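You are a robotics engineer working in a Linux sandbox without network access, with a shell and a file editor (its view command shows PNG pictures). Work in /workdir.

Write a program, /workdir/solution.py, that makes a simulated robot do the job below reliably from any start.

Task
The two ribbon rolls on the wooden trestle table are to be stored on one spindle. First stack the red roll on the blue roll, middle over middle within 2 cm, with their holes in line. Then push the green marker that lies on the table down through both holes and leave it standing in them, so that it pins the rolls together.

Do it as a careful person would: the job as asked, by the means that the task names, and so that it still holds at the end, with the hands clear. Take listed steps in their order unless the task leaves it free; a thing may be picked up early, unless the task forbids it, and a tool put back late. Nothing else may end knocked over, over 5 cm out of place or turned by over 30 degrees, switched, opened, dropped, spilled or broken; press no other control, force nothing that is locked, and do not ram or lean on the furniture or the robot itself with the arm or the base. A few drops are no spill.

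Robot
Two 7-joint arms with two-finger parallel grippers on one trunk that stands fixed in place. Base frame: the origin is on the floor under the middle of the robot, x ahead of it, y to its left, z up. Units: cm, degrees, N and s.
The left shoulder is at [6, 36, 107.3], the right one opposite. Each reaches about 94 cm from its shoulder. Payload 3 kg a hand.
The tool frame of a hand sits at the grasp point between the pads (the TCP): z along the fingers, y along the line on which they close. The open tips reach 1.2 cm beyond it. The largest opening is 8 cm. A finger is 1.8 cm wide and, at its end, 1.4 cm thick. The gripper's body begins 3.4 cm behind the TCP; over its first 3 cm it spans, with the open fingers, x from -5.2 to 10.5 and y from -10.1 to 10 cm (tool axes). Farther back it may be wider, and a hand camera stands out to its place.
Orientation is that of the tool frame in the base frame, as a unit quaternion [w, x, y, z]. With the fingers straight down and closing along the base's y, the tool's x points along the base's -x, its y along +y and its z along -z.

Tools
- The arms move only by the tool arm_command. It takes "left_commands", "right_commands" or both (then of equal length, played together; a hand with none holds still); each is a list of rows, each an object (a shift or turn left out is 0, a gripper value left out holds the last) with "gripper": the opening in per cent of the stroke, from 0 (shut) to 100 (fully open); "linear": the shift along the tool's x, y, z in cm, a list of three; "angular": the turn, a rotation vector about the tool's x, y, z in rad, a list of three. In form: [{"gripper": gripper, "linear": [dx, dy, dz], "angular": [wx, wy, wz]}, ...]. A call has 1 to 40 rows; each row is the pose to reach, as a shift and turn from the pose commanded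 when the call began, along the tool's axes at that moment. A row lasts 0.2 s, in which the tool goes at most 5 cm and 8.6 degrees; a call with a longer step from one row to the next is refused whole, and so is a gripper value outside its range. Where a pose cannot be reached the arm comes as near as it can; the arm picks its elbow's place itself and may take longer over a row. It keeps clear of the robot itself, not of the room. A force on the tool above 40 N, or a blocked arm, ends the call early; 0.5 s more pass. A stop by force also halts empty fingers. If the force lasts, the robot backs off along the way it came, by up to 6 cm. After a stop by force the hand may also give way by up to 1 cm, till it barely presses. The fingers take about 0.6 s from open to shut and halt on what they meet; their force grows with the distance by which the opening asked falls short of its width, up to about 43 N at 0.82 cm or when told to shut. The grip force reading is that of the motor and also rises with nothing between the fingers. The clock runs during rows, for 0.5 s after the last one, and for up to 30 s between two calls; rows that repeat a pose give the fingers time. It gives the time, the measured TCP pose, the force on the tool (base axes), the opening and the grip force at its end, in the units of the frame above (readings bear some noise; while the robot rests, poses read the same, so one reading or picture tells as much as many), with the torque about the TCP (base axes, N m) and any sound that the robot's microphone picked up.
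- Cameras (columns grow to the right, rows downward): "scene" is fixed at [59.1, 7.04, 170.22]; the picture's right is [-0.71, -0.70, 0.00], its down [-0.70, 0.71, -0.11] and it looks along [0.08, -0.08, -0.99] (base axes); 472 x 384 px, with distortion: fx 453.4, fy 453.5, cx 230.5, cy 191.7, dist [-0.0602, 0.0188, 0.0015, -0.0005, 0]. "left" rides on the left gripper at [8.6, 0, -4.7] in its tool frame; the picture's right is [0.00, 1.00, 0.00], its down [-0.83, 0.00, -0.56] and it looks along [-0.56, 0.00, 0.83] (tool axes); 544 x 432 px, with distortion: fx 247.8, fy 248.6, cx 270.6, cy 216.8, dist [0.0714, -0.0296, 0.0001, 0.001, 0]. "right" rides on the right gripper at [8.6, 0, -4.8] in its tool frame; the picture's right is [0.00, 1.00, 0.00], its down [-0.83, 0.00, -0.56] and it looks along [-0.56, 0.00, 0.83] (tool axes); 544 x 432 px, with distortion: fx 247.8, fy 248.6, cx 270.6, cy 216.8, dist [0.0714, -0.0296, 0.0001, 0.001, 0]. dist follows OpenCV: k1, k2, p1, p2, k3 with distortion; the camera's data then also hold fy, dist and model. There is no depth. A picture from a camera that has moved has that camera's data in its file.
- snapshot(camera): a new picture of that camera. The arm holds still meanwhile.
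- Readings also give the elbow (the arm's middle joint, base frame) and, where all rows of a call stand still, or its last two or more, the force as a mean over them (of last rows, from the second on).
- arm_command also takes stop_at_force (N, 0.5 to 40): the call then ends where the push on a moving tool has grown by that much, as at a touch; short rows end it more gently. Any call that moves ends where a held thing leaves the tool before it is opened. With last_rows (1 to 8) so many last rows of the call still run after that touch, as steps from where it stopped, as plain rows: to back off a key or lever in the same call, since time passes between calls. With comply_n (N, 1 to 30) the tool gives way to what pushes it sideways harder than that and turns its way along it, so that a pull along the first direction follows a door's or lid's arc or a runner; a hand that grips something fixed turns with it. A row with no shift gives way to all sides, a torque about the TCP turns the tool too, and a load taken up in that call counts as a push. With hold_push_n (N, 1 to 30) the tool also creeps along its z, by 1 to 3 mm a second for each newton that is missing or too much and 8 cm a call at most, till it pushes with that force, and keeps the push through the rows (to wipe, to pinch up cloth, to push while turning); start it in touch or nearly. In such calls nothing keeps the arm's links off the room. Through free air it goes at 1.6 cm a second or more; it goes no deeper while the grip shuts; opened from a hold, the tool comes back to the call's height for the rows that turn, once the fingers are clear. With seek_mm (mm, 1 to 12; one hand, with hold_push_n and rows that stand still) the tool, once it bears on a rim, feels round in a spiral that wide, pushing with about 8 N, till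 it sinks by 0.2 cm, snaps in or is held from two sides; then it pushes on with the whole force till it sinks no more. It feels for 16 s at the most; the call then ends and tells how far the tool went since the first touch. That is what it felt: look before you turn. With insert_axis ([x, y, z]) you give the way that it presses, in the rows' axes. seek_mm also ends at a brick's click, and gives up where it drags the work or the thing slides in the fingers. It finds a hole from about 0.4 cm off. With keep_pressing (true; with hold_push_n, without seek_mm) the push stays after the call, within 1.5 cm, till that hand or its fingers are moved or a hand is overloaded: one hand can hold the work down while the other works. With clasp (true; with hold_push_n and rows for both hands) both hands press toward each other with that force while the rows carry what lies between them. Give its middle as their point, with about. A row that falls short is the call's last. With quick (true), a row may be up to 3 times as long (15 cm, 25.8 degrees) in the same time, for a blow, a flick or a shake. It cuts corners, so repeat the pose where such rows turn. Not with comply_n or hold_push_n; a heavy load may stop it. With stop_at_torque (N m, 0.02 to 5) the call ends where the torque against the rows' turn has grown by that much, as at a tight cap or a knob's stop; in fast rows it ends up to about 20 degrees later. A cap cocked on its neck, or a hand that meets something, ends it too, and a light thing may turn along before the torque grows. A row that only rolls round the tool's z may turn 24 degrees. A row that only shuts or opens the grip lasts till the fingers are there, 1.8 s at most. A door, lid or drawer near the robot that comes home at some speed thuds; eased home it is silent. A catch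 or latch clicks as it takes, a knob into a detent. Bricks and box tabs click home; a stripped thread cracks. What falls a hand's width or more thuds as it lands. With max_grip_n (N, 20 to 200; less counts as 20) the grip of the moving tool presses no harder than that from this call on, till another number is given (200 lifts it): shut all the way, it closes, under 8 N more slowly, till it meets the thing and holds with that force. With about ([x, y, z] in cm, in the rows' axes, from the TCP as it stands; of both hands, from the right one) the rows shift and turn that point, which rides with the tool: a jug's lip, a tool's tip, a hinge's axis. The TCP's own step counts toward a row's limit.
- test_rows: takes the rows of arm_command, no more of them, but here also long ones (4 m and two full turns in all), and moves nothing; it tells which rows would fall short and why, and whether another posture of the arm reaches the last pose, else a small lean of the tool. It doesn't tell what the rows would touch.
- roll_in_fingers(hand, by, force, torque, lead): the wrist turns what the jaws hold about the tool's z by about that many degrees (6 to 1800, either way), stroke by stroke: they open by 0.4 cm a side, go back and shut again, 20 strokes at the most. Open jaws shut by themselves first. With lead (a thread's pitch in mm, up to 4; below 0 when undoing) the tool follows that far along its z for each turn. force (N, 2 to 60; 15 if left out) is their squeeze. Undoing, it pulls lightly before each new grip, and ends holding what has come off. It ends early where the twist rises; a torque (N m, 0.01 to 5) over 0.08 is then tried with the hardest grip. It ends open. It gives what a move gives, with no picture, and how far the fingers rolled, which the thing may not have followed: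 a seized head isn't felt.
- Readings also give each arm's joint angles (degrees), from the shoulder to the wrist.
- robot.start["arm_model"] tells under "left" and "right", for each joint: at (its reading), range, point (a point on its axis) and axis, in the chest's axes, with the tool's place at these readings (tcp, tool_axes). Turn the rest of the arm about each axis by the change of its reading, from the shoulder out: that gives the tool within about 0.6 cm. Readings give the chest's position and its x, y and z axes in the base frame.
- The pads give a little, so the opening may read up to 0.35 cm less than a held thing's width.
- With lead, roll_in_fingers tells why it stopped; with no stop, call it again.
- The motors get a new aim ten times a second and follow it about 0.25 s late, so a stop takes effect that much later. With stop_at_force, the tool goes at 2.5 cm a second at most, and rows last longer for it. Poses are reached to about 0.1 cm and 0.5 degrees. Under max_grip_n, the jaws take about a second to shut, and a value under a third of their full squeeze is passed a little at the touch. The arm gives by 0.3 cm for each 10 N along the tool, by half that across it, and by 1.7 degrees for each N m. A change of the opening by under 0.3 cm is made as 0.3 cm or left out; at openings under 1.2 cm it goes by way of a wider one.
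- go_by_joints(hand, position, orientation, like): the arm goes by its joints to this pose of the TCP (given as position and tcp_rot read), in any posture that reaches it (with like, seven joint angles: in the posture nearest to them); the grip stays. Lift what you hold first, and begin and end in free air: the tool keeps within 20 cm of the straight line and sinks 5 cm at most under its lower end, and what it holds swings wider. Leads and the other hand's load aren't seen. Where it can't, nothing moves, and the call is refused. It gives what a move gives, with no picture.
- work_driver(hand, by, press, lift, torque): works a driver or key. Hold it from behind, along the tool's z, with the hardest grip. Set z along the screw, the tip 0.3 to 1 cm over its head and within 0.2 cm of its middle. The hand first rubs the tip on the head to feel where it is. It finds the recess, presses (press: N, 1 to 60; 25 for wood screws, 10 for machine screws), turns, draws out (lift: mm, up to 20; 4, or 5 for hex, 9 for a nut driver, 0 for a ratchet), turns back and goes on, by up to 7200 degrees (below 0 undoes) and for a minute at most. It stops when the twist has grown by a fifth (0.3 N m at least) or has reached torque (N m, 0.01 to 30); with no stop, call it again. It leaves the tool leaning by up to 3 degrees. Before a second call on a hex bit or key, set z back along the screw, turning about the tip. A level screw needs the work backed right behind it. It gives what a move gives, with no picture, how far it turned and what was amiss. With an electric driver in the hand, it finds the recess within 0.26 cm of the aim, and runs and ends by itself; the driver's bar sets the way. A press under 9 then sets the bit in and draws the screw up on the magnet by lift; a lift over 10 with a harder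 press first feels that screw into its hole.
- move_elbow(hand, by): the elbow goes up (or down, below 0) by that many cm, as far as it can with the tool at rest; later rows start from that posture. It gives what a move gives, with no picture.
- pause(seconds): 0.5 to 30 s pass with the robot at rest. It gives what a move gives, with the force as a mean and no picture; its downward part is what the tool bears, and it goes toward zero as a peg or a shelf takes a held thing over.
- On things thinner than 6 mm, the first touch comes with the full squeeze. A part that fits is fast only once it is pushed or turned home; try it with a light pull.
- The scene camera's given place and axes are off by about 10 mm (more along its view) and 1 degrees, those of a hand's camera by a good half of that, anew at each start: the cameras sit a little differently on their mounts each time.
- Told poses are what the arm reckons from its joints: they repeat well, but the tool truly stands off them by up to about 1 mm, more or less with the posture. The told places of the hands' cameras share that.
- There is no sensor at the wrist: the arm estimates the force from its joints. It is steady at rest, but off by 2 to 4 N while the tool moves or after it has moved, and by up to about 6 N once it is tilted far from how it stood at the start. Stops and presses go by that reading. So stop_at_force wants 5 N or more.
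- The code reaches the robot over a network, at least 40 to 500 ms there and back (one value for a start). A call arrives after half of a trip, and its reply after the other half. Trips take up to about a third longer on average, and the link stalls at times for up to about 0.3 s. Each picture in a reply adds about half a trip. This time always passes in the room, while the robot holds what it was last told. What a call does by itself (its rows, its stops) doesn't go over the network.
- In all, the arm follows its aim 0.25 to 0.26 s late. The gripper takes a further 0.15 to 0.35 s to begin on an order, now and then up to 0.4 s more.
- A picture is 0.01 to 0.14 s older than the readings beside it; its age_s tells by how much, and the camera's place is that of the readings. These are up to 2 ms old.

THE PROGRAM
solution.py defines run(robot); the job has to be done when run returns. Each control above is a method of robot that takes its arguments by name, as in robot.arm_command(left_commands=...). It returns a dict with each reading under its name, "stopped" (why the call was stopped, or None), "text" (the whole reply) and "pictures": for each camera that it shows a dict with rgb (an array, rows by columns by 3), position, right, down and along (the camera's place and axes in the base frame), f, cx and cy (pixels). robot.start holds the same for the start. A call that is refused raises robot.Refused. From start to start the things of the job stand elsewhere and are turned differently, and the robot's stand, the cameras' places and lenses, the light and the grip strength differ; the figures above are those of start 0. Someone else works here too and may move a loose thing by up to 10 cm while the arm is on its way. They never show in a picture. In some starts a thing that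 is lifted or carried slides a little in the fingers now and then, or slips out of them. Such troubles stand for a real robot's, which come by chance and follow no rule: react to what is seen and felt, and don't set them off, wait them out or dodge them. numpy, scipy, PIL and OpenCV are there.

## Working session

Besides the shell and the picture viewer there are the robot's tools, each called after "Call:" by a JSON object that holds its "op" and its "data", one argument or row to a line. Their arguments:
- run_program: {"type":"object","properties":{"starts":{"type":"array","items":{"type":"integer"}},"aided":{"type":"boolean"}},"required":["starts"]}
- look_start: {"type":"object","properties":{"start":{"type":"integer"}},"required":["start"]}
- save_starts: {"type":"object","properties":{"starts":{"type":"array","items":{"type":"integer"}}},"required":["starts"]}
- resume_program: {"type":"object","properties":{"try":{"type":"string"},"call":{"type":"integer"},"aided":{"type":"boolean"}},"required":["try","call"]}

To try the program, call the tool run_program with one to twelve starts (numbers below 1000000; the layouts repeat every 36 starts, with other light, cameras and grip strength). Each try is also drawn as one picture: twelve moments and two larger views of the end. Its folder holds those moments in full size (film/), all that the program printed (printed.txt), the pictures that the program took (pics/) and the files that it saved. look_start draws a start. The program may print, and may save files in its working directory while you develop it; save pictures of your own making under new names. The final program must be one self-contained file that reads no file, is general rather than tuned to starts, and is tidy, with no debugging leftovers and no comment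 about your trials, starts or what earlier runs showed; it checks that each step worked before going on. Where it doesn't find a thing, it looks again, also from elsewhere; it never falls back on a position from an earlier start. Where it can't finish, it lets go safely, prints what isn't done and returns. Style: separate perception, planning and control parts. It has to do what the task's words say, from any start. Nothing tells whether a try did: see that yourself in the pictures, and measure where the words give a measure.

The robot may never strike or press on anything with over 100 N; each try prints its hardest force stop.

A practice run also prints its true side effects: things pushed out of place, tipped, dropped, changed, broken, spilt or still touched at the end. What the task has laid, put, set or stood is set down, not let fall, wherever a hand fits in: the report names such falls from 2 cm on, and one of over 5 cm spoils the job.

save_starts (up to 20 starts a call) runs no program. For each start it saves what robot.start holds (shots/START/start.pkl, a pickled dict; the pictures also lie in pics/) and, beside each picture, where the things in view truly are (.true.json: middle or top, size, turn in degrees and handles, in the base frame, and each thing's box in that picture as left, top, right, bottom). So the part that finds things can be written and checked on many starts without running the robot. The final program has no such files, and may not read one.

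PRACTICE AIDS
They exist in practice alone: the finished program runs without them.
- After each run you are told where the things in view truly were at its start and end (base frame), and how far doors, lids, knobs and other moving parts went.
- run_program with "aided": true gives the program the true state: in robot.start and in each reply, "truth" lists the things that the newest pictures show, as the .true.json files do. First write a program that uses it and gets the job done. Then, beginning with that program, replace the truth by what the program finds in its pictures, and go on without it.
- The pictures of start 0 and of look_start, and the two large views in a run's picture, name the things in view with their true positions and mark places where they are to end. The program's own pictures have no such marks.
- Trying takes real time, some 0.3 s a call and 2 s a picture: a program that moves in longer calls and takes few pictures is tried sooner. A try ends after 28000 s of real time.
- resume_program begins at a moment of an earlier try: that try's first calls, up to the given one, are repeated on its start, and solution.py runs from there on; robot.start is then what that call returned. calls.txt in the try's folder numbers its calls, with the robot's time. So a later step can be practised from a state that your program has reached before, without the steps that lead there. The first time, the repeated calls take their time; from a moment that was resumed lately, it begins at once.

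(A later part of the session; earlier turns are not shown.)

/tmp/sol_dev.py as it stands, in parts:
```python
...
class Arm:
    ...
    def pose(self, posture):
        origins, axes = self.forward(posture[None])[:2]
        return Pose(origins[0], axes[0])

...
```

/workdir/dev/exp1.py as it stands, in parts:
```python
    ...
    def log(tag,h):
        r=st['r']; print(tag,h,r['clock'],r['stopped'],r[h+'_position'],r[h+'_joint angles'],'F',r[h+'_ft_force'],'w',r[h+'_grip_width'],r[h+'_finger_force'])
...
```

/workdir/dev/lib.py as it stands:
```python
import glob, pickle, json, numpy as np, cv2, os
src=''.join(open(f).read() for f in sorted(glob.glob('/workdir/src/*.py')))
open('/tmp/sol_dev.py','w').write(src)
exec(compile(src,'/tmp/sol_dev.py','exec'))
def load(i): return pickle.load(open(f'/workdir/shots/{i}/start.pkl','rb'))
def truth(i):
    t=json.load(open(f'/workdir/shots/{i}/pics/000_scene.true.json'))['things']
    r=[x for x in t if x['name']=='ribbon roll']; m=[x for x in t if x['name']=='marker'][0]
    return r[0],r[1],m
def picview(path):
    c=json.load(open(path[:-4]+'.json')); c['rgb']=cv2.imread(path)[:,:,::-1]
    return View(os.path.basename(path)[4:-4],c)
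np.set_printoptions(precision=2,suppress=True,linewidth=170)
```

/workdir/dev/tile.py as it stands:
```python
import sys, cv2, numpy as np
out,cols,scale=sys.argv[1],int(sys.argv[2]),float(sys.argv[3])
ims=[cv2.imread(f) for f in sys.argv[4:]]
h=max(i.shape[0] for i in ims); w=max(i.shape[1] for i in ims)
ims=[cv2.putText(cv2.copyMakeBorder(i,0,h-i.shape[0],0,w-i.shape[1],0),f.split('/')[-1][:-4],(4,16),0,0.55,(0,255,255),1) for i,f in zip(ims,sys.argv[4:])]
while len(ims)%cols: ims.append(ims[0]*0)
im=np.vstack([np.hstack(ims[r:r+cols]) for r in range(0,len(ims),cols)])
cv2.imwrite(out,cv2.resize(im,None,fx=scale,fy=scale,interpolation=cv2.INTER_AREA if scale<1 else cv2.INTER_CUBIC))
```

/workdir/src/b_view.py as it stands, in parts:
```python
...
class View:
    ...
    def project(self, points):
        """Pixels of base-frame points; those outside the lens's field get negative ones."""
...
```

Call:
{"op": "run_program", "data": {
  "starts": [0,1,24,30],
  "aided": true
}}

```text
start 0: the program ran to its end; ended at 102 s after 69 calls; force stops 0; side effects: none; picture: runs/004_start0/film.png
truly, at the start (base frame, cm): ribbon roll middle [77.8, 17.1, 77.2], turned 100.0 degrees; ribbon roll middle [89.2, 10.7, 77.2], turned -166.0 degrees; marker middle [65.8, -9.5, 76.7], turned 90.0 degrees; tissue middle [81.3, 38.9, 82.8], its own corners [[76.2, 46.8, 82.8], [76.4, 30.8, 82.8], [86.4, 30.9, 82.8], [86.2, 46.9, 82.8]], 100% lying open; tissue box middle [81.3, 38.9, 79.4], turned -93.0 degrees; duct tape roll middle [94.5, 34.1, 88.8], turned -3.0 degrees; webcam middle [94.6, 43.8, 88.6], turned -63.0 degrees
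truly, at the end (base frame, cm): ribbon roll middle [89.2, 10.7, 79.6], turned 97.0 degrees; ribbon roll middle [89.2, 10.7, 77.2], turned -166.0 degrees; marker middle [68.7, -17.8, 76.7], turned 96.0 degrees; tissue middle [81.3, 39.1, 82.8], its own corners [[76.3, 47.1, 82.8], [76.4, 31.1, 82.8], [86.4, 31.1, 82.8], [86.3, 47.1, 82.8]], 100% lying open; tissue box middle [81.3, 39.1, 79.4], turned -94.0 degrees; duct tape roll middle [94.5, 34.1, 88.8], turned -3.0 degrees; trestle table drawer middle [74.8, 3.4, 65.8], slid to 0.0 (shut 0.0, open 33.6); ballpoint pen middle [103.5, 22.3, 83.4], turned 0.0 degrees; cable box middle [94.8, 38.6, 81.6], turned -93.0 degrees; wooden box middle [94.8, 38.6, 81.7], turned -93.0 degrees; ballpoint pen middle [105.3, 25.0, 83.4], turned -3.0 degrees; marker middle [106.1, 23.2, 83.3], turned 0.0 degrees; ballpoint pen middle [107.4, 19.7, 83.4], turned -3.0 degrees; pen cup middle [106.4, 22.4, 81.0], turned -3.0 degrees; book middle [107.5, 37.8, 90.0], turned -94.0 degrees; book middle [107.5, 37.8, 87.1], turned -95.0 degrees
truly, parts that move: trestle table drawer slides from 0 (shut) to 336 (open) mm: 0 at the start, 0 to 0 on the way, 0 at the end; cassette radio rewind key slides from 0 (shut) to 4 (open) mm: -0 at the start, -0 to -0 on the way, -0 at the end; cassette radio play key slides from 0 (shut) to 4 (open) mm: -0 at the start, -0 to -0 on the way, -0 at the end; cassette radio mode switch slides from 0 (shut) to 36 (open) mm: 0 at the start, 0 to 0 on the way, 0 at the end; cassette radio cassette door turns from 0 (shut) to 48 (open) degrees: 0 at the start, 0 to 0 on the way, 0 at the end; cassette radio forward key slides from 0 (shut) to 4 (open) mm: -0 at the start, -0 to -0 on the way, -0 at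 the end; cassette radio tuning dial turns from 0 (shut) to 270 (open) degrees: 40 at the start, 40 to 40 on the way, 40 at the end; cassette radio volume dial turns from 0 (shut) to 240 (open) degrees: 0 at the start, 0 to 0 on the way, 0 at the end
7.99 0.1
snap after2
   want [75.61 14.83 98.4 ]
line  left 65.6 None [75.65, 14.86, 98.43] [14.1, 25.7, 2.7, 109.1, -4.3, 12.3, -176.7] F [-1.4, 1.1, 0.9] w 7.99 0.0
marker left 1
   want [64.3 -9.5 89.6] [  48.4   37.6  -11.    98.8  -38.9   23.2 -105.6]
go hover left 68.4 None [64.3, -9.48, 89.58] [47.0, 37.6, -9.5, 98.7, -40.0, 23.4, -105.1] F [-0.7, 1.4, 1.8] w 7.99 0.0
snap mhover
   want [64.3 -9.5 81.1]
line  left 70.2 None [64.34, -9.55, 81.16] [48.8, 47.7, -12.7, 94.8, -43.9, 18.1, -98.0] F [-1.6, 1.5, 0.5] w 5.8 0.1
snap mlow
   want [64.3 -9.5 78.6]
line  left 72.2 None [64.24, -9.42, 78.58] [49.7, 51.0, -14.2, 93.5, -45.2, 15.7, -95.1] F [-0.9, 2.3, 0.6] w 3.49 0.0
   want [64.3 -9.5 77. ]
line touch left 76.0 stopped in row 15 (left hand): the force on the tool changed by as much as was asked; the commanded pose now lies on the row's line, as far along as the tool got [64.32, -9.54, 77.52] [49.4, 52.5, -13.8, 92.3, -45.1, 16.0, -95.2] F [0.4, 2.5, 1.1] w 3.49 0.1
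   want [64.3 -9.5 77.6]
line  left 77.1 None [64.24, -9.44, 77.61] [48.8, 52.1, -13.4, 92.8, -45.1, 15.4, -95.8] F [1.0, 1.1, 0.7] w 3.49 0.1
grip left 79.3 None [64.24, -9.44, 77.6] [48.8, 52.1, -13.3, 92.8, -45.1, 15.4, -95.9] F [0.9, 1.2, 0.5] w 0.0 0.1
snap mheld
   want [64.3 -9.5 93.6]
line  left 81.7 None [64.28, -9.49, 93.52] [44.5, 33.4, -6.1, 99.0, -40.6, 27.5, -106.6] F [-0.8, 1.2, 0.7] w 0.0 0.1
snap mlifted
   want [79.71 13.59 95.2 ] [ 16.9  39.8   0.  106.2   0.  -23.   -0. ]
go ilook left 85.7 None [79.72, 13.64, 95.18] [16.2, 39.9, 0.9, 106.1, 0.6, -23.2, -0.9] F [-2.3, 0.9, 0.3] w 0.0 0.0
snap ilook
   want [88.32 10.97 90.7 ]
line  left 87.8 None [88.33, 10.97, 90.71] [16.7, 58.8, 0.4, 77.3, 0.8, -13.0, -1.1] F [0.7, 1.9, 3.1] w 0.0 0.1
snap iover
   want [88.32 10.97 85.4 ]
line ins left 91.9 None [88.32, 10.98, 85.37] [16.7, 66.1, 0.5, 72.4, 0.7, -15.4, -1.1] F [-0.7, 2.7, 1.1] w 0.0 0.0
   want [88.32 10.97 83.6 ]
line ins left 96.3 None [88.29, 11.0, 83.58] [17.5, 68.8, -0.6, 70.2, 1.5, -16.1, -0.8] F [-1.5, 0.9, 0.7] w 0.0 0.1
snap in
grip left 98.1 None [88.3, 11.0, 83.59] [17.5, 68.8, -0.6, 70.2, 1.5, -16.0, -0.8] F [-1.4, 0.6, 0.5] w 5.58 0.1
   want [80.28 13.44 89.04]
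line  left 99.7 None [80.3, 13.38, 89.02] [17.4, 48.6, -0.1, 101.4, 1.4, -27.2, -1.0] F [-0.2, 1.1, 0.6] w 5.58 0.1
snap done
   want [72.65 15.71 92.02]
line  left 101.5 None [74.15, 15.29, 91.45] [19.3, 38.0, -2.6, 118.0, 0.0, -32.9, 1.4] F [-1.2, 1.2, 1.1] w 5.58 0.1
snap done2
snap end

start 1: the program crashed; ended at 69 s after 57 calls; force stops 0; side effects: marker n6 is still touched; picture: runs/004_start1/film.png
truly, at the start (base frame, cm): ribbon roll middle [68.1, 8.7, 77.2], turned -41.0 degrees; ribbon roll middle [81.4, 5.6, 77.2], turned -159.0 degrees; marker middle [73.5, -12.6, 76.7], turned -2.0 degrees; tissue middle [84.8, 43.9, 82.8], its own corners [[79.5, 51.6, 82.8], [80.2, 35.7, 82.8], [90.2, 36.1, 82.8], [89.5, 52.1, 82.8]], 100% lying open; tissue box middle [84.8, 43.9, 79.4], turned -92.0 degrees; duct tape roll middle [98.2, 39.5, 88.8], turned -2.0 degrees
truly, at the end (base frame, cm): ribbon roll middle [81.4, 5.7, 79.6], turned -39.0 degrees; ribbon roll middle [81.4, 5.6, 77.2], turned -159.0 degrees; marker middle [73.6, -12.7, 92.8], turned -2.0 degrees; trestle table drawer middle [79.4, 8.2, 65.8], slid to 0.0 (shut 0.0, open 33.6); letter middle [106.9, -27.3, 83.7], turned -82.0 degrees; cassette radio tuning dial middle [114.0, -9.2, 86.5], turned to 40.0 degrees (shut 0.0, open 270.0); folder middle [112.5, -27.9, 92.9], turned -92.0 degrees; folder middle [112.5, -27.9, 91.7], turned -92.0 degrees; cassette middle [82.2, 18.5, 64.5], turned -95.0 degrees; folder middle [112.5, -27.9, 90.1], turned -91.0 degrees; cassette radio volume dial middle [114.0, -9.2, 80.0], turned to 0.0 degrees (shut 0.0, open 240.0); folder middle [112.5, -27.9, 83.1], turned -92.0 degrees; letter tray middle [112.8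, -28.0, 92.0], turned -92.0 degrees; cassette radio eject key middle [117.5, -4.2, 91.3], slid to -0.0 (shut 0.0, open 0.4); cassette radio stop key middle [117.6, -1.8, 91.3], slid to -0.0 (shut 0.0, open 0.4)
truly, parts that move: trestle table drawer slides from 0 (shut) to 336 (open) mm: 0 at the start, 0 to 0 on the way, 0 at the end; cassette radio rewind key slides from 0 (shut) to 4 (open) mm: -0 at the start, -0 to -0 on the way, -0 at the end; cassette radio play key slides from 0 (shut) to 4 (open) mm: -0 at the start, -0 to -0 on the way, -0 at the end; cassette radio cassette door turns from 0 (shut) to 48 (open) degrees: 0 at the start, 0 to 0 on the way, 0 at the end; cassette radio tuning dial turns from 0 (shut) to 270 (open) degrees: 40 at the start, 40 to 40 on the way, 40 at the end; cassette radio volume dial turns from 0 (shut) to 240 (open) degrees: 0 at the start, 0 to 0 on the way, 0 at the end; cassette radio forward key slides from 0 (shut) to 4 (open) mm: -0 at the start, -0 to -0 on the way, -0 at the end; cassette radio stop key slides from 0 (shut) to 4 (open) mm: -0 at the start, -0 to -0 on the way, -0 at the end
 left 49.5 None [68.21, 10.9, 89.43] [19.9, 28.3, 0.7, 121.9, -9.4, -3.4, -172.0] F [1.3, -1.4, -2.2] w 8.01 0.0
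snap after2
   want [68.23 10.91 98.4 ]
line  left 50.9 None [68.16, 10.79, 98.39] [18.2, 17.5, 3.5, 122.3, -4.6, 7.3, -176.3] F [1.4, -1.4, -1.6] w 8.01 0.0
marker left 1
   want [ 73.55 -11.1   89.6 ] [30.6 57.  -0.3 61.7 38.4 51.1 96.4]
go hover left 58.1 None [73.6, -11.07, 89.66] [31.0, 57.1, -1.2, 61.4, 39.1, 51.5, 96.4] F [-0.7, -0.3, 0.3] w 8.01 0.2
snap mhover
   want [ 73.55 -11.1   81.1 ]
line  left 59.9 None [73.53, -11.1, 81.08] [30.4, 66.2, 0.5, 57.3, 40.0, 46.9, 93.2] F [-0.2, 0.3, 0.2] w 3.63 0.0
snap mlow
   want [ 73.55 -11.1   78.6 ]
line  left 60.7 None [73.62, -11.2, 78.8] [30.0, 69.6, 1.3, 54.7, 40.3, 46.1, 92.2] F [-0.4, -0.4, -0.7] w 3.63 0.0
   want [ 73.55 -11.1   77.  ]
line touch left 64.5 stopped in row 16 (left hand): the force on the tool changed by as much as was asked; the commanded pose now lies on the row's line, as far along as the tool got [73.58, -11.07, 77.43] [30.2, 71.3, 1.2, 53.4, 39.9, 45.9, 92.5] F [-0.5, -1.6, 1.0] w 3.63 0.1
   want [ 73.55 -11.1   77.6 ]
line  left 65.3 None [73.46, -11.08, 77.6] [30.2, 70.6, 1.3, 54.4, 40.0, 45.4, 91.6] F [0.7, -1.7, -0.5] w 3.63 0.0
grip left 66.6 None [73.43, -11.06, 77.56] [30.2, 70.6, 1.3, 54.4, 40.0, 45.4, 91.7] F [0.5, -1.1, -0.2] w 1.53 26.7
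snap mheld
   want [ 73.55 -11.1   93.6 ]
line  left 68.5 None [73.62, -11.1, 93.58] [30.5, 54.0, -0.7, 61.3, 37.2, 54.2, 98.5] F [-0.4, -0.4, -1.2] w 1.53 26.7
snap mlifted
REFUSED it found no way there; nothing moved
Traceback (most recent call last):
  File "solution.py", line 512, in run
    go(h,I.shifted(10.8*UP-9*heading(az)),'ilook'); snap(h,'ilook')
    ~~^^^^^^^^^^^^^^^^^^^^^^^^^^^^^^^^^^^^^^^^^^^^
  File "solution.py", line 459, in go
    st['r']=robot.go_by_joints(hand=h,position=P.origin.tolist(),orientation=[w,x,y,z],like=np.degrees(q).tolist())
            ~~~~~~~~~~~~~~~~~~^^^^^^^^^^^^^^^^^^^^^^^^^^^^^^^^^^^^^^^^^^^^^^^^^^^^^^^^^^^^^^^^^^^^^^^^^^^^^^^^^^^^^
Refused: it found no way there; nothing moved

start 24: the program ran to its end; ended at 95 s after 69 calls; force stops 0; side effects: none; picture: runs/004_start24/film.png
truly, at the start (base frame, cm): ribbon roll middle [78.4, 19.5, 77.2], turned -169.0 degrees; ribbon roll middle [77.3, 5.4, 77.2], turned -42.0 degrees; marker middle [75.0, -7.4, 76.7], turned 90.0 degrees; tissue middle [76.5, 39.3, 82.8], its own corners [[71.1, 47.0, 82.8], [72.0, 31.0, 82.8], [82.0, 31.6, 82.8], [81.1, 47.5, 82.8]], 100% lying open; tissue box middle [76.5, 39.3, 79.4], turned -91.0 degrees; duct tape roll middle [90.0, 35.1, 88.8], turned -1.0 degrees; webcam middle [89.6, 44.8, 88.6], turned -61.0 degrees; cable box middle [90.1, 39.6, 81.6], turned -91.0 degrees; wooden box middle [90.1, 39.6, 81.7], turned -91.0 degrees
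truly, at the end (base frame, cm): ribbon roll middle [78.4, 19.5, 77.2], turned -169.0 degrees; ribbon roll middle [78.2, 7.5, 77.2], turned -41.0 degrees; marker middle [72.6, -7.3, 76.7], turned -64.0 degrees; trestle table drawer middle [71.6, 3.6, 65.8], slid to 0.0 (shut 0.0, open 33.6); tissue middle [76.6, 39.3, 82.8], its own corners [[71.2, 47.0, 82.8], [72.1, 31.0, 82.8], [82.1, 31.6, 82.8], [81.2, 47.5, 82.8]], 100% lying open; tissue box middle [76.8, 39.3, 79.4], turned -91.0 degrees; duct tape roll middle [90.0, 35.1, 88.8], turned -1.0 degrees; ballpoint pen middle [99.5, 23.7, 83.4], turned 3.0 degrees; cable box middle [90.1, 39.6, 81.6], turned -91.0 degrees; wooden box middle [90.1, 39.6, 81.7], turned -91.0 degrees; ballpoint pen middle [101.2, 26.5, 83.4], turned -1.0 degrees; marker middle [102.1, 24.7, 83.3], turned 2.0 degrees; ballpoint pen middle [103.5, 21.3, 83.4], turned -1.0 degrees; pen cup middle [102.3, 23.9, 81.0], turned -1.0 degrees
truly, parts that move: trestle table drawer slides from 0 (shut) to 336 (open) mm: 0 at the start, 0 to 0 on the way, 0 at the end; cassette radio rewind key slides from 0 (shut) to 4 (open) mm: -0 at the start, -0 to -0 on the way, -0 at the end; cassette radio play key slides from 0 (shut) to 4 (open) mm: -0 at the start, -0 to -0 on the way, -0 at the end; cassette radio forward key slides from 0 (shut) to 4 (open) mm: -0 at the start, -0 to -0 on the way, -0 at the end; cassette radio tuning dial turns from 0 (shut) to 270 (open) degrees: 40 at the start, 40 to 40 on the way, 40 at the end; cassette radio stop key slides from 0 (shut) to 4 (open) mm: -0 at the start, -0 to -0 on the way, -0 at the end; cassette radio eject key slides from 0 (shut) to 4 (open) mm: -0 at the start, -0 to -0 on the way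, -0 at the end; cassette radio cassette door turns from 0 (shut) to 48 (open) degrees: 0 at the start, 0 to 0 on the way, 0 at the end
0, -178.3] F [0.3, -1.9, 3.0] w 7.99 0.1
marker left 1
   want [73.5 -7.4 89.6] [  41.2   47.5   -9.6   82.8  -28.2   25.6 -120.7]
go hover left 61.4 None [73.48, -7.41, 89.55] [40.2, 47.5, -8.4, 82.6, -29.6, 25.9, -120.1] F [0.0, 2.7, 1.4] w 7.99 0.2
snap mhover
   want [73.5 -7.4 81.1]
line  left 63.1 None [73.56, -7.3, 81.11] [40.9, 57.1, -10.4, 78.6, -31.7, 20.7, -115.0] F [1.5, -0.1, 1.7] w 3.89 0.0
snap mlow
   want [73.5 -7.4 78.6]
line  left 64.5 None [73.5, -7.47, 78.66] [40.9, 60.2, -10.6, 76.7, -32.1, 19.4, -114.2] F [-0.2, -0.6, 1.7] w 3.64 0.1
   want [73.5 -7.4 77. ]
line touch left 68.3 stopped in row 16 (left hand): the force on the tool changed by as much as was asked; the commanded pose now lies on the row's line, as far along as the tool got [73.45, -7.43, 77.5] [40.8, 61.7, -10.8, 75.8, -32.3, 18.9, -113.7] F [0.2, 0.5, 3.9] w 3.64 0.0
   want [73.5 -7.4 77.6]
line  left 69.2 None [73.57, -7.43, 77.55] [40.9, 61.8, -10.8, 75.6, -32.2, 19.2, -113.4] F [1.9, 1.3, 1.6] w 3.64 0.1
grip left 70.9 None [73.55, -7.45, 77.54] [41.0, 61.8, -10.9, 75.6, -32.2, 19.2, -113.3] F [0.9, 2.3, 1.5] w 1.53 25.1
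snap mheld
   want [73.5 -7.4 93.6]
line  left 73.0 None [73.47, -7.33, 93.55] [38.2, 43.4, -5.3, 83.1, -31.2, 29.6, -121.1] F [2.3, 2.0, 3.1] w 1.53 24.7
snap mlifted
   want [68.18  9.31 95.2 ] [  75.5   36.7  -51.7  111.7  144.9   17.  -118.9]
go ilook left 75.5 stopped (left hand): the held thing left the tool; the commanded pose is now the measured one [71.43, -5.87, 91.7] [50.9, 49.7, -22.6, 72.6, 2.3, 52.8, -116.6] F [1.2, 0.7, 0.7] w 0.16 0.0
snap ilook
   want [76.45  5.76 90.7 ]
line  left 80.5 None [76.44, 5.65, 90.66] [39.6, 44.7, -15.8, 84.0, 152.2, 4.9, -140.3] F [0.4, 0.2, 3.2] w 0.0 30.1
snap iover
   want [76.45  5.76 85.4 ]
line ins left 84.3 None [76.5, 5.82, 85.41] [46.5, 51.9, -24.8, 83.8, 154.6, 10.5, -134.7] F [0.2, 0.5, 2.0] w 0.0 29.5
   want [76.45  5.76 83.6 ]
line ins left 88.7 None [76.45, 5.81, 83.55] [47.3, 54.2, -26.0, 83.3, 156.4, 11.9, -134.9] F [1.6, 0.9, 3.5] w 0.0 29.8
snap in
grip left 90.5 None [76.44, 5.8, 83.57] [47.3, 54.2, -26.0, 83.3, 156.4, 11.9, -134.9] F [1.4, 0.7, 3.7] w 5.63 0.1
   want [68.73  9.11 89.02]
line  left 92.8 None [68.71, 9.08, 89.01] [56.4, 36.3, -32.6, 107.5, 161.5, 17.1, -143.4] F [2.0, 1.2, 3.0] w 5.63 0.1
snap done
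   want [61.36 12.24 92.01]
line  left 94.4 None [61.45, 12.22, 91.98] [72.8, 24.7, -47.3, 125.3, 163.7, 20.6, -147.0] F [0.3, -0.4, 3.1] w 5.63 0.0
snap done2
snap end

start 30: the program crashed; ended at 49 s after 45 calls; force stops 0; side effects: none; picture: runs/004_start30/film.png
truly, at the start (base frame, cm): ribbon roll middle [60.6, 14.3, 77.2], turned -133.0 degrees; ribbon roll middle [59.2, -0.5, 77.2], turned 162.0 degrees; marker middle [75.4, -13.6, 76.7], turned 111.0 degrees; tissue middle [76.4, 36.6, 82.8], its own corners [[71.3, 44.5, 82.8], [71.6, 28.5, 82.8], [81.6, 28.7, 82.8], [81.3, 44.7, 82.8]], 100% lying open; tissue box middle [76.4, 36.6, 79.4], turned -93.0 degrees; duct tape roll middle [89.7, 32.0, 88.8], turned -3.0 degrees; webcam middle [89.7, 41.7, 88.6], turned -63.0 degrees; cable box middle [89.9, 36.5, 81.6], turned -93.0 degrees; wooden box middle [89.9, 36.5, 81.7], turned -93.0 degrees
truly, at the end (base frame, cm): ribbon roll middle [59.1, -0.4, 79.6], turned -145.0 degrees; ribbon roll middle [59.2, -0.5, 77.2], turned 162.0 degrees; marker middle [75.4, -13.6, 76.7], turned 111.0 degrees; trestle table drawer middle [70.4, 1.1, 65.8], slid to 0.0 (shut 0.0, open 33.6); cassette middle [73.4, 11.3, 64.5], turned -96.0 degrees; cassette middle [72.8, -0.3, 64.5], turned -91.0 degrees
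truly, parts that move: trestle table drawer slides from 0 (shut) to 336 (open) mm: 0 at the start, 0 to 0 on the way, 0 at the end; cassette radio tuning dial turns from 0 (shut) to 270 (open) degrees: 40 at the start, 40 to 40 on the way, 40 at the end; cassette radio eject key slides from 0 (shut) to 4 (open) mm: -0 at the start, -0 to -0 on the way, -0 at the end; cassette radio stop key slides from 0 (shut) to 4 (open) mm: -0 at the start, -0 to -0 on the way, -0 at the end; cassette radio forward key slides from 0 (shut) to 4 (open) mm: -0 at the start, -0 to -0 on the way, -0 at the end; cassette radio play key slides from 0 (shut) to 4 (open) mm: -0 at the start, -0 to -0 on the way, -0 at the end; cassette radio rewind key slides from 0 (shut) to 4 (open) mm: -0 at the start, -0 to -0 on the way, -0 at the end; cassette radio volume dial turns from 0 (shut) to 240 (open) degrees: 0 at the start, 0 to 0 on the way, 0 at the end
.1 None [53.22, 3.53, 84.94] [37.7, 25.0, -4.1, 140.2, -4.8, -18.2, -175.0] F [0.8, 1.5, 0.8] w 6.29 26.2
snap look
   want [59.04 -0.39 81.6 ]
line  left 39.4 None [59.05, -0.43, 81.55] [35.0, 36.6, -1.9, 124.4, -7.1, -14.1, -173.1] F [0.3, -0.1, 1.1] w 6.29 26.5
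snap over
   want [59.04 -0.39 79.8 ]
line put left 43.4 stopped in row 17 (left hand): the force on the tool changed by as much as was asked; the commanded pose now lies on the row's line, as far along as the tool got [59.14, -0.31, 80.38] [35.6, 38.5, -2.7, 123.7, -7.2, -15.4, -172.8] F [0.8, 0.8, 1.8] w 6.29 25.9
clock: 43.4
left_position: [59.14, -0.31, 80.38]
left_tcp_rot: [0.084, 0.916, -0.283, 0.272]
left_ft_force: [0.8, 0.8, 1.8]
left_torque: [-0.01, 0.11, 0.05]
left_grip_width: 6.29
left_finger_force: 25.9
left_joint angles: [35.6, 38.5, -2.7, 123.7, -7.2, -15.4, -172.8]
left_elbow: [27.41, 21.11, 126.92]
right_position: [43.97, -35.96, 112.33]
right_tcp_rot: [-0.001, -0.001, 1.0, 0.0]
right_ft_force: [-0.5, -1.6, 0.2]
right_torque: [0.35, -0.15, 0.04]
right_grip_width: 8.01
right_finger_force: 0.0
right_joint angles: [1.3, -31.9, -1.1, 142.0, -0.6, 69.9, 0.5]
right_elbow: [-3.71, -36.4, 138.51]
left joints allow a turn about the tool's z of: [120.0, -360.0]
chest position: [0.0, 0.02, 107.3]
chest axes: [[1.0, 0.0, 0.0], [0.0, 1.0, 0.0], [0.0, 0.0, 1.0]]
stopped in row 17 (left hand): the force on the tool changed by as much as was asked; the commanded pose now lies on the row's line, as far along as the tool got
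grip left 44.5 None [59.0, -0.31, 80.36] [35.9, 38.4, -2.9, 123.9, -7.1, -15.5, -172.7] F [0.9, 1.0, 1.6] w 8.01 0.0
   want [59.04 -0.39 89.4 ]
line  left 45.9 None [59.07, -0.35, 89.41] [32.3, 25.1, 0.3, 127.7, -10.9, -5.9, -171.1] F [0.8, 0.0, 0.8] w 8.01 0.0
snap after
   want [47.49  7.54 89.4 ]
line  left 47.5 None [47.45, 7.5, 89.4] [43.8, 10.4, -11.3, 154.6, -8.5, -18.0, -172.1] F [1.7, 0.3, 2.2] w 8.01 0.1
snap after2
   want [47.49  7.54 98.4 ]
line  left 49.0 None [47.49, 7.51, 98.43] [34.5, -6.3, -0.2, 155.0, -1.2, -1.5, -178.9] F [0.2, 0.0, 1.1] w 8.01 0.0
Traceback (most recent call last):
  File "solution.py", line 505, in run
    hh,G,I,az,sense=best; print('marker',hh,sense)
    ^^^^^^^^^^^^^^^
TypeError: cannot unpack non-iterable NoneType object
```

```bash
cd /workdir; sed -n '/snap cal/,$p' runs/004_start24/printed.txt | grep -E '^(go|line|grip|   want)' | head -22 | cut -c1-230 | sed 's/; the commanded pose now lies on the row.s line, as far along as the tool got//'; echo; grep -E '^grip' runs/004_start{0,1}/printed.txt | cut -c1-170; ls runs/004_start1/pics/*.png | xargs -n1 basename | tr '\n' ' '; R=runs/004_start1/pics; L=($(ls $R/*_left.png)); python3 dev/tile.py dev/t.png 4 0.8 ${L[@]:12:12}
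```

```text
   want [73.06 20.72 93.44] [ 12.8  25.7  -0.  111.1  -0.   23.2 -90. ]
go cal left 27.9 None [73.06, 20.74, 93.45] [12.2, 25.7, 0.6, 111.0, -1.0, 23.5, -89.3] F [1.0, 1.6, 2.6] w 7.99 0.0
   want [73.06 20.72 93.44] [ 12.8  25.7  -0.  111.1  -0.   23.2   0. ]
go cal left 31.2 None [73.04, 20.68, 93.43] [13.0, 25.6, -0.1, 111.3, 0.4, 22.9, -0.1] F [3.0, 1.5, 3.6] w 7.99 0.1
   want [78.21 19.54 88.  ] [  12.8   38.7    0.   105.4   -0.     2.9 -180. ]
go hover left 36.5 None [78.24, 19.54, 88.03] [11.5, 38.7, 1.2, 105.3, -2.4, 3.2, -178.4] F [0.4, 0.8, 2.4] w 7.99 0.0
   want [78.21 19.54 81.5 ]
line  left 38.0 None [78.17, 19.56, 81.43] [12.6, 46.9, -0.3, 102.5, -4.1, -2.5, -176.4] F [1.7, 0.3, 2.7] w 7.99 0.1
   want [78.21 19.54 78.  ]
line down left 39.8 stopped in row 4 (left hand): the force on the tool changed by as much as was asked [78.22, 19.51, 80.62] [13.1, 48.1, -0.9, 101.8, -
grip left 42.9 None [78.23, 19.57, 80.65] [12.3, 48.0, -0.1, 101.8, -4.6, -2.7, -175.6] F [0.3, 0.0, 2.9] w 0.02 0.1
   want [78.21 19.54 85.  ]
line  left 44.3 None [78.1, 19.57, 84.95] [11.3, 42.4, 0.9, 104.5, -6.1, -0.3, -175.3] F [1.3, 2.1, 1.2] w 0.02 0.0
   want [70.68  8.24 84.9 ] [ 2.320e+01  3.800e+01 -0.000e+00  1.131e+02 -1.000e-01 -4.100e+00
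go look left 45.9 None [70.63, 8.23, 84.87] [23.7, 38.0, -0.7, 113.2, -2.0, -4.1, -177.9] F [-1.0, -0.7, 2.7] w 0.02 0.0
   want [77.12  5.48 81.6 ]
line  left 47.4 None [77.16, 5.52, 81.64] [21.6, 51.1, 1.4, 93.3, -3.7, 2.8, -177.6] F [-0.2, 2.2, 4.1] w 0.02 0.0
   want [77.12  5.48 79.8 ]
line put left 52.2 None [77.13, 5.39, 79.88] [21.7, 53.5, 1.3, 92.2, -4.2, 1.4, -177.1] F [1.2, 0.5, 7.3] w 0.0 0.1
grip left 54.0 None [77.11, 5.43, 79.86] [22.6, 53.4, 0.3, 92.3, -4.1, 1.1, -176.4] F [2.1, 0.2, 8.6] w 7.99 0.0
   want [77.12  5.48 89.4 ]
line  left 55.5 None [77.06, 5.56, 89.3] [22.0, 41.7, 1.1, 97.2, -2.8, 8.0, -177.8] F [1.0, 1.2, 1.8] w 7.99 0.1

runs/004_start0/printed.txt:grip left 47.8 None [77.58, 17.11, 78.05] [14.6, 51.6, -0.4, 100.1, -3.9, -4.6, -176.1] F [-0.9, 1.6, -0.2] w 6.3 25.3
runs/004_start0/printed.txt:grip left 59.6 None [89.05, 10.72, 80.46] [15.4, 71.3, 2.4, 55.9, -3.7, 19.8, -178.5] F [-0.2, 0.9, 0.7] w 7.99 0.1
runs/004_start0/printed.txt:grip left 79.3 None [64.24, -9.44, 77.6] [48.8, 52.1, -13.3, 92.8, -45.1, 15.4, -95.9] F [0.9, 1.2, 0.5] w 0.0 0.1
runs/004_start0/printed.txt:grip left 98.1 None [88.3, 11.0, 83.59] [17.5, 68.8, -0.6, 70.2, 1.5, -16.0, -0.8] F [-1.4, 0.6, 0.5] w 5.58 0.1
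runs/004_start1/printed.txt:grip left 37.3 None [67.96, 8.83, 78.02] [24.4, 44.9, -2.5, 115.0, -9.3, -12.9, -171.2] F [0.5, -1.3, -1.1] w 6.45 27.0
runs/004_start1/printed.txt:grip left 46.6 None [81.33, 5.74, 80.38] [20.6, 58.6, 1.2, 81.0, -3.5, 7.2, -177.7] F [0.5, -1.6, -1.2] w 8.01 0.0
runs/004_start1/printed.txt:grip left 66.6 None [73.43, -11.06, 77.56] [30.2, 70.6, 1.3, 54.4, 40.0, 45.4, 91.7] F [0.5, -1.1, -0.2] w 1.53 26.7
000_left.png 000_right.png 000_scene.png 004_left.png 006_left.png 008_left.png 010_left.png 013_left.png 015_left.png 017_left.png 019_left.png 022_left.png 024_left.png 027_left.png 029_left.png 032_left.png 034_left.png 038_left.png 040_left.png 042_left.png 044_left.png 049_left.png 051_left.png 056_left.png 058_left.png 064_left.png 066_left.png 
```

View /workdir/dev/t.png

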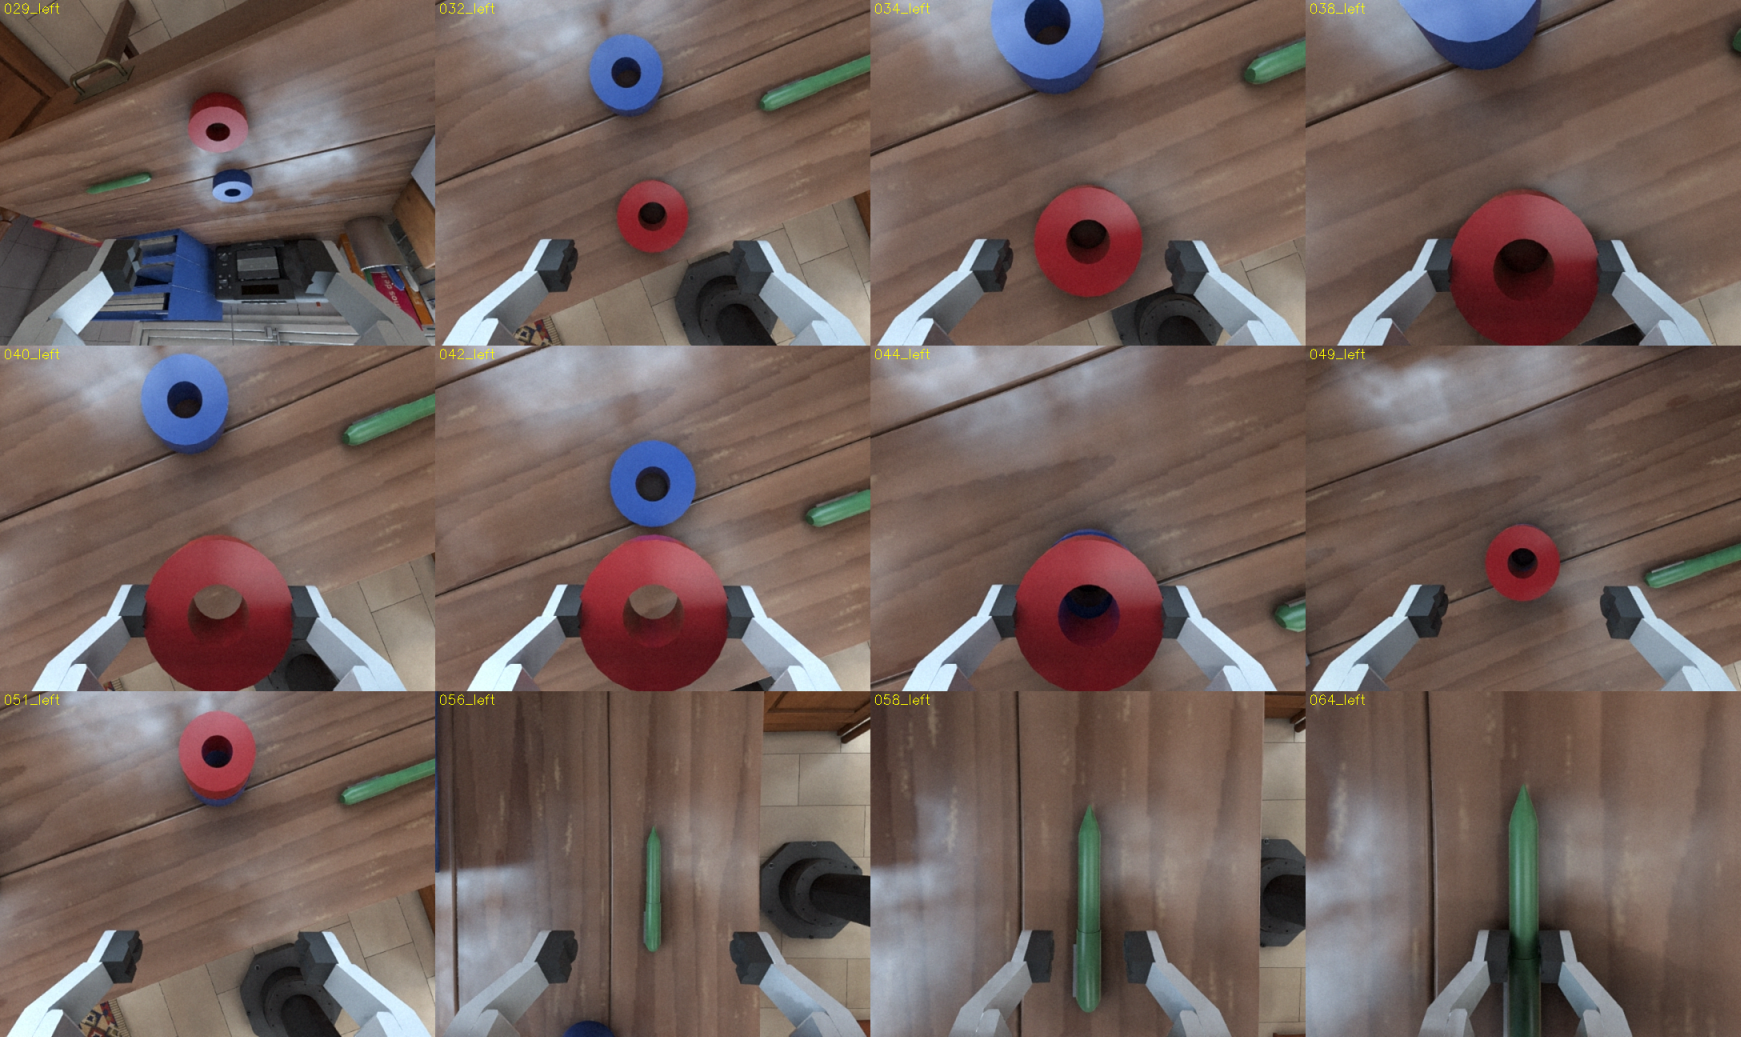

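```bash
cd /workdir; cat > src/e_stereo.py <<'E'
def finger_free(view):
    """The part of a hand camera's picture in which the fingers never show."""
    rows, columns = np.indices(view.rgb.shape[:2])
    below = (rows - view.centre[1]) / view.focal[1]
    aside = np.abs(columns - view.centre[0]) / view.focal[0]
    return (below < 0.22) | (below < aside - 0.42)


def measure_depth(reference, others, table):
    """Points in space for the textured pixels of a picture, by comparing it with pictures taken a
    few cm beside it on level planes from below the table to high above it."""
    levels = table + np.arange(-6.0, 26.0, 0.5)
    rows, columns = np.indices(reference.rgb.shape[:2])
    matrix = np.array([[reference.focal[0], 0, reference.centre[0]], [0, reference.focal[1], reference.centre[1]],
                       [0, 0, 1]])
    pixels = np.stack([columns, rows], axis=-1).reshape(-1, 1, 2).astype(np.float32)
    rays = cv2.undistortPoints(pixels, matrix, reference.distortion).reshape(*rows.shape, 2)
    rays = np.dstack([rays, np.ones(rows.shape)]) @ reference.pose.axes.T
    rays /= np.maximum(-rays[..., 2:], 0.2)

    def detail(view):
        grey = np.log(view.rgb.mean(axis=-1) + 15)
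        return cv2.GaussianBlur(grey, (0, 0), 0.8) - cv2.GaussianBlur(grey, (0, 0), 3.0)

    def window(image):
        return cv2.blur(image, (9, 9))

    own = detail(reference)
    energy = window(own * own)
    coarse = cv2.resize(rays, None, fx=0.125, fy=0.125, interpolation=cv2.INTER_AREA)
    matches = np.ones((len(levels), *rows.shape), np.float32)
    for other in others:
        theirs = np.where(finger_free(other), detail(other), 0).astype(np.float32)
        for match, level in zip(matches, levels):
            pixels = other.project(reference.pose.origin + (reference.pose.origin[2] - level) * coarse)
            pixels = cv2.resize(pixels.astype(np.float32), rows.shape[::-1])
            warped = cv2.remap(theirs, pixels, None, cv2.INTER_LINEAR)
            np.minimum(match, 2 * window(own * warped) / (energy + window(warped * warped) + 2e-5), out=match)
    best, peak = matches.argmax(axis=0), matches.max(axis=0)
    rival = np.where(np.abs(np.arange(len(levels))[:, None, None] - best) > 4, matches, -1).max(axis=0)
    sure = (peak > 0.7) & (rival < peak - 0.12) & (best > 0) & (best < len(levels) - 1) & finger_free(reference)
    points = reference.pose.origin + (reference.pose.origin[2] - levels[best])[..., None] * rays
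    return points[sure]


E
cat > dev/t_stereo.py <<'E'
from lib import *
import sys,time
ims=[]
for run in sys.argv[1:]:
    fs=[f for f in sorted(glob.glob(f'/workdir/runs/{run}/pics/*.png')) if not os.path.basename(f).startswith('000')][:9]
    pts=[]; t0=time.time()
    for k in range(0,9,3):
        vs=[picview(f) for f in fs[k:k+3]]
        pts.append(measure_depth(vs[0],vs[1:],76.0))
    P=np.vstack(pts); print(run,len(P),time.time()-t0, np.median(P[np.abs(P[:,2]-76)<2,2]))
    H=np.full((240,200),-99.); i=((60-P[:,1])*2).astype(int); j=((P[:,0]-30)*2).astype(int); m=(i>=0)&(i<240)&(j>=0)&(j<200)
    np.maximum.at(H,(i[m],j[m]),P[m,2]-76)
    im=cv2.applyColorMap(np.clip((H+4)*10,0,255).astype(np.uint8),cv2.COLORMAP_TURBO); im[H<-50]=0
    ims.append(np.vstack([cv2.resize(im,None,fx=2.4,fy=2.4,interpolation=cv2.INTER_NEAREST),cv2.resize(cv2.imread(fs[0]),(480,381))]))
cv2.imwrite('t.png',np.hstack(ims))
E
cd dev; python3 t_stereo.py 004_start0 004_start1 004_start24 004_start30
```

```text
004_start0 230134 1.270395040512085 76.0
004_start1 155008 1.0501728057861328 75.0
004_start24 212838 1.1599047183990479 76.5
004_start30 188863 1.014615535736084 76.0
```

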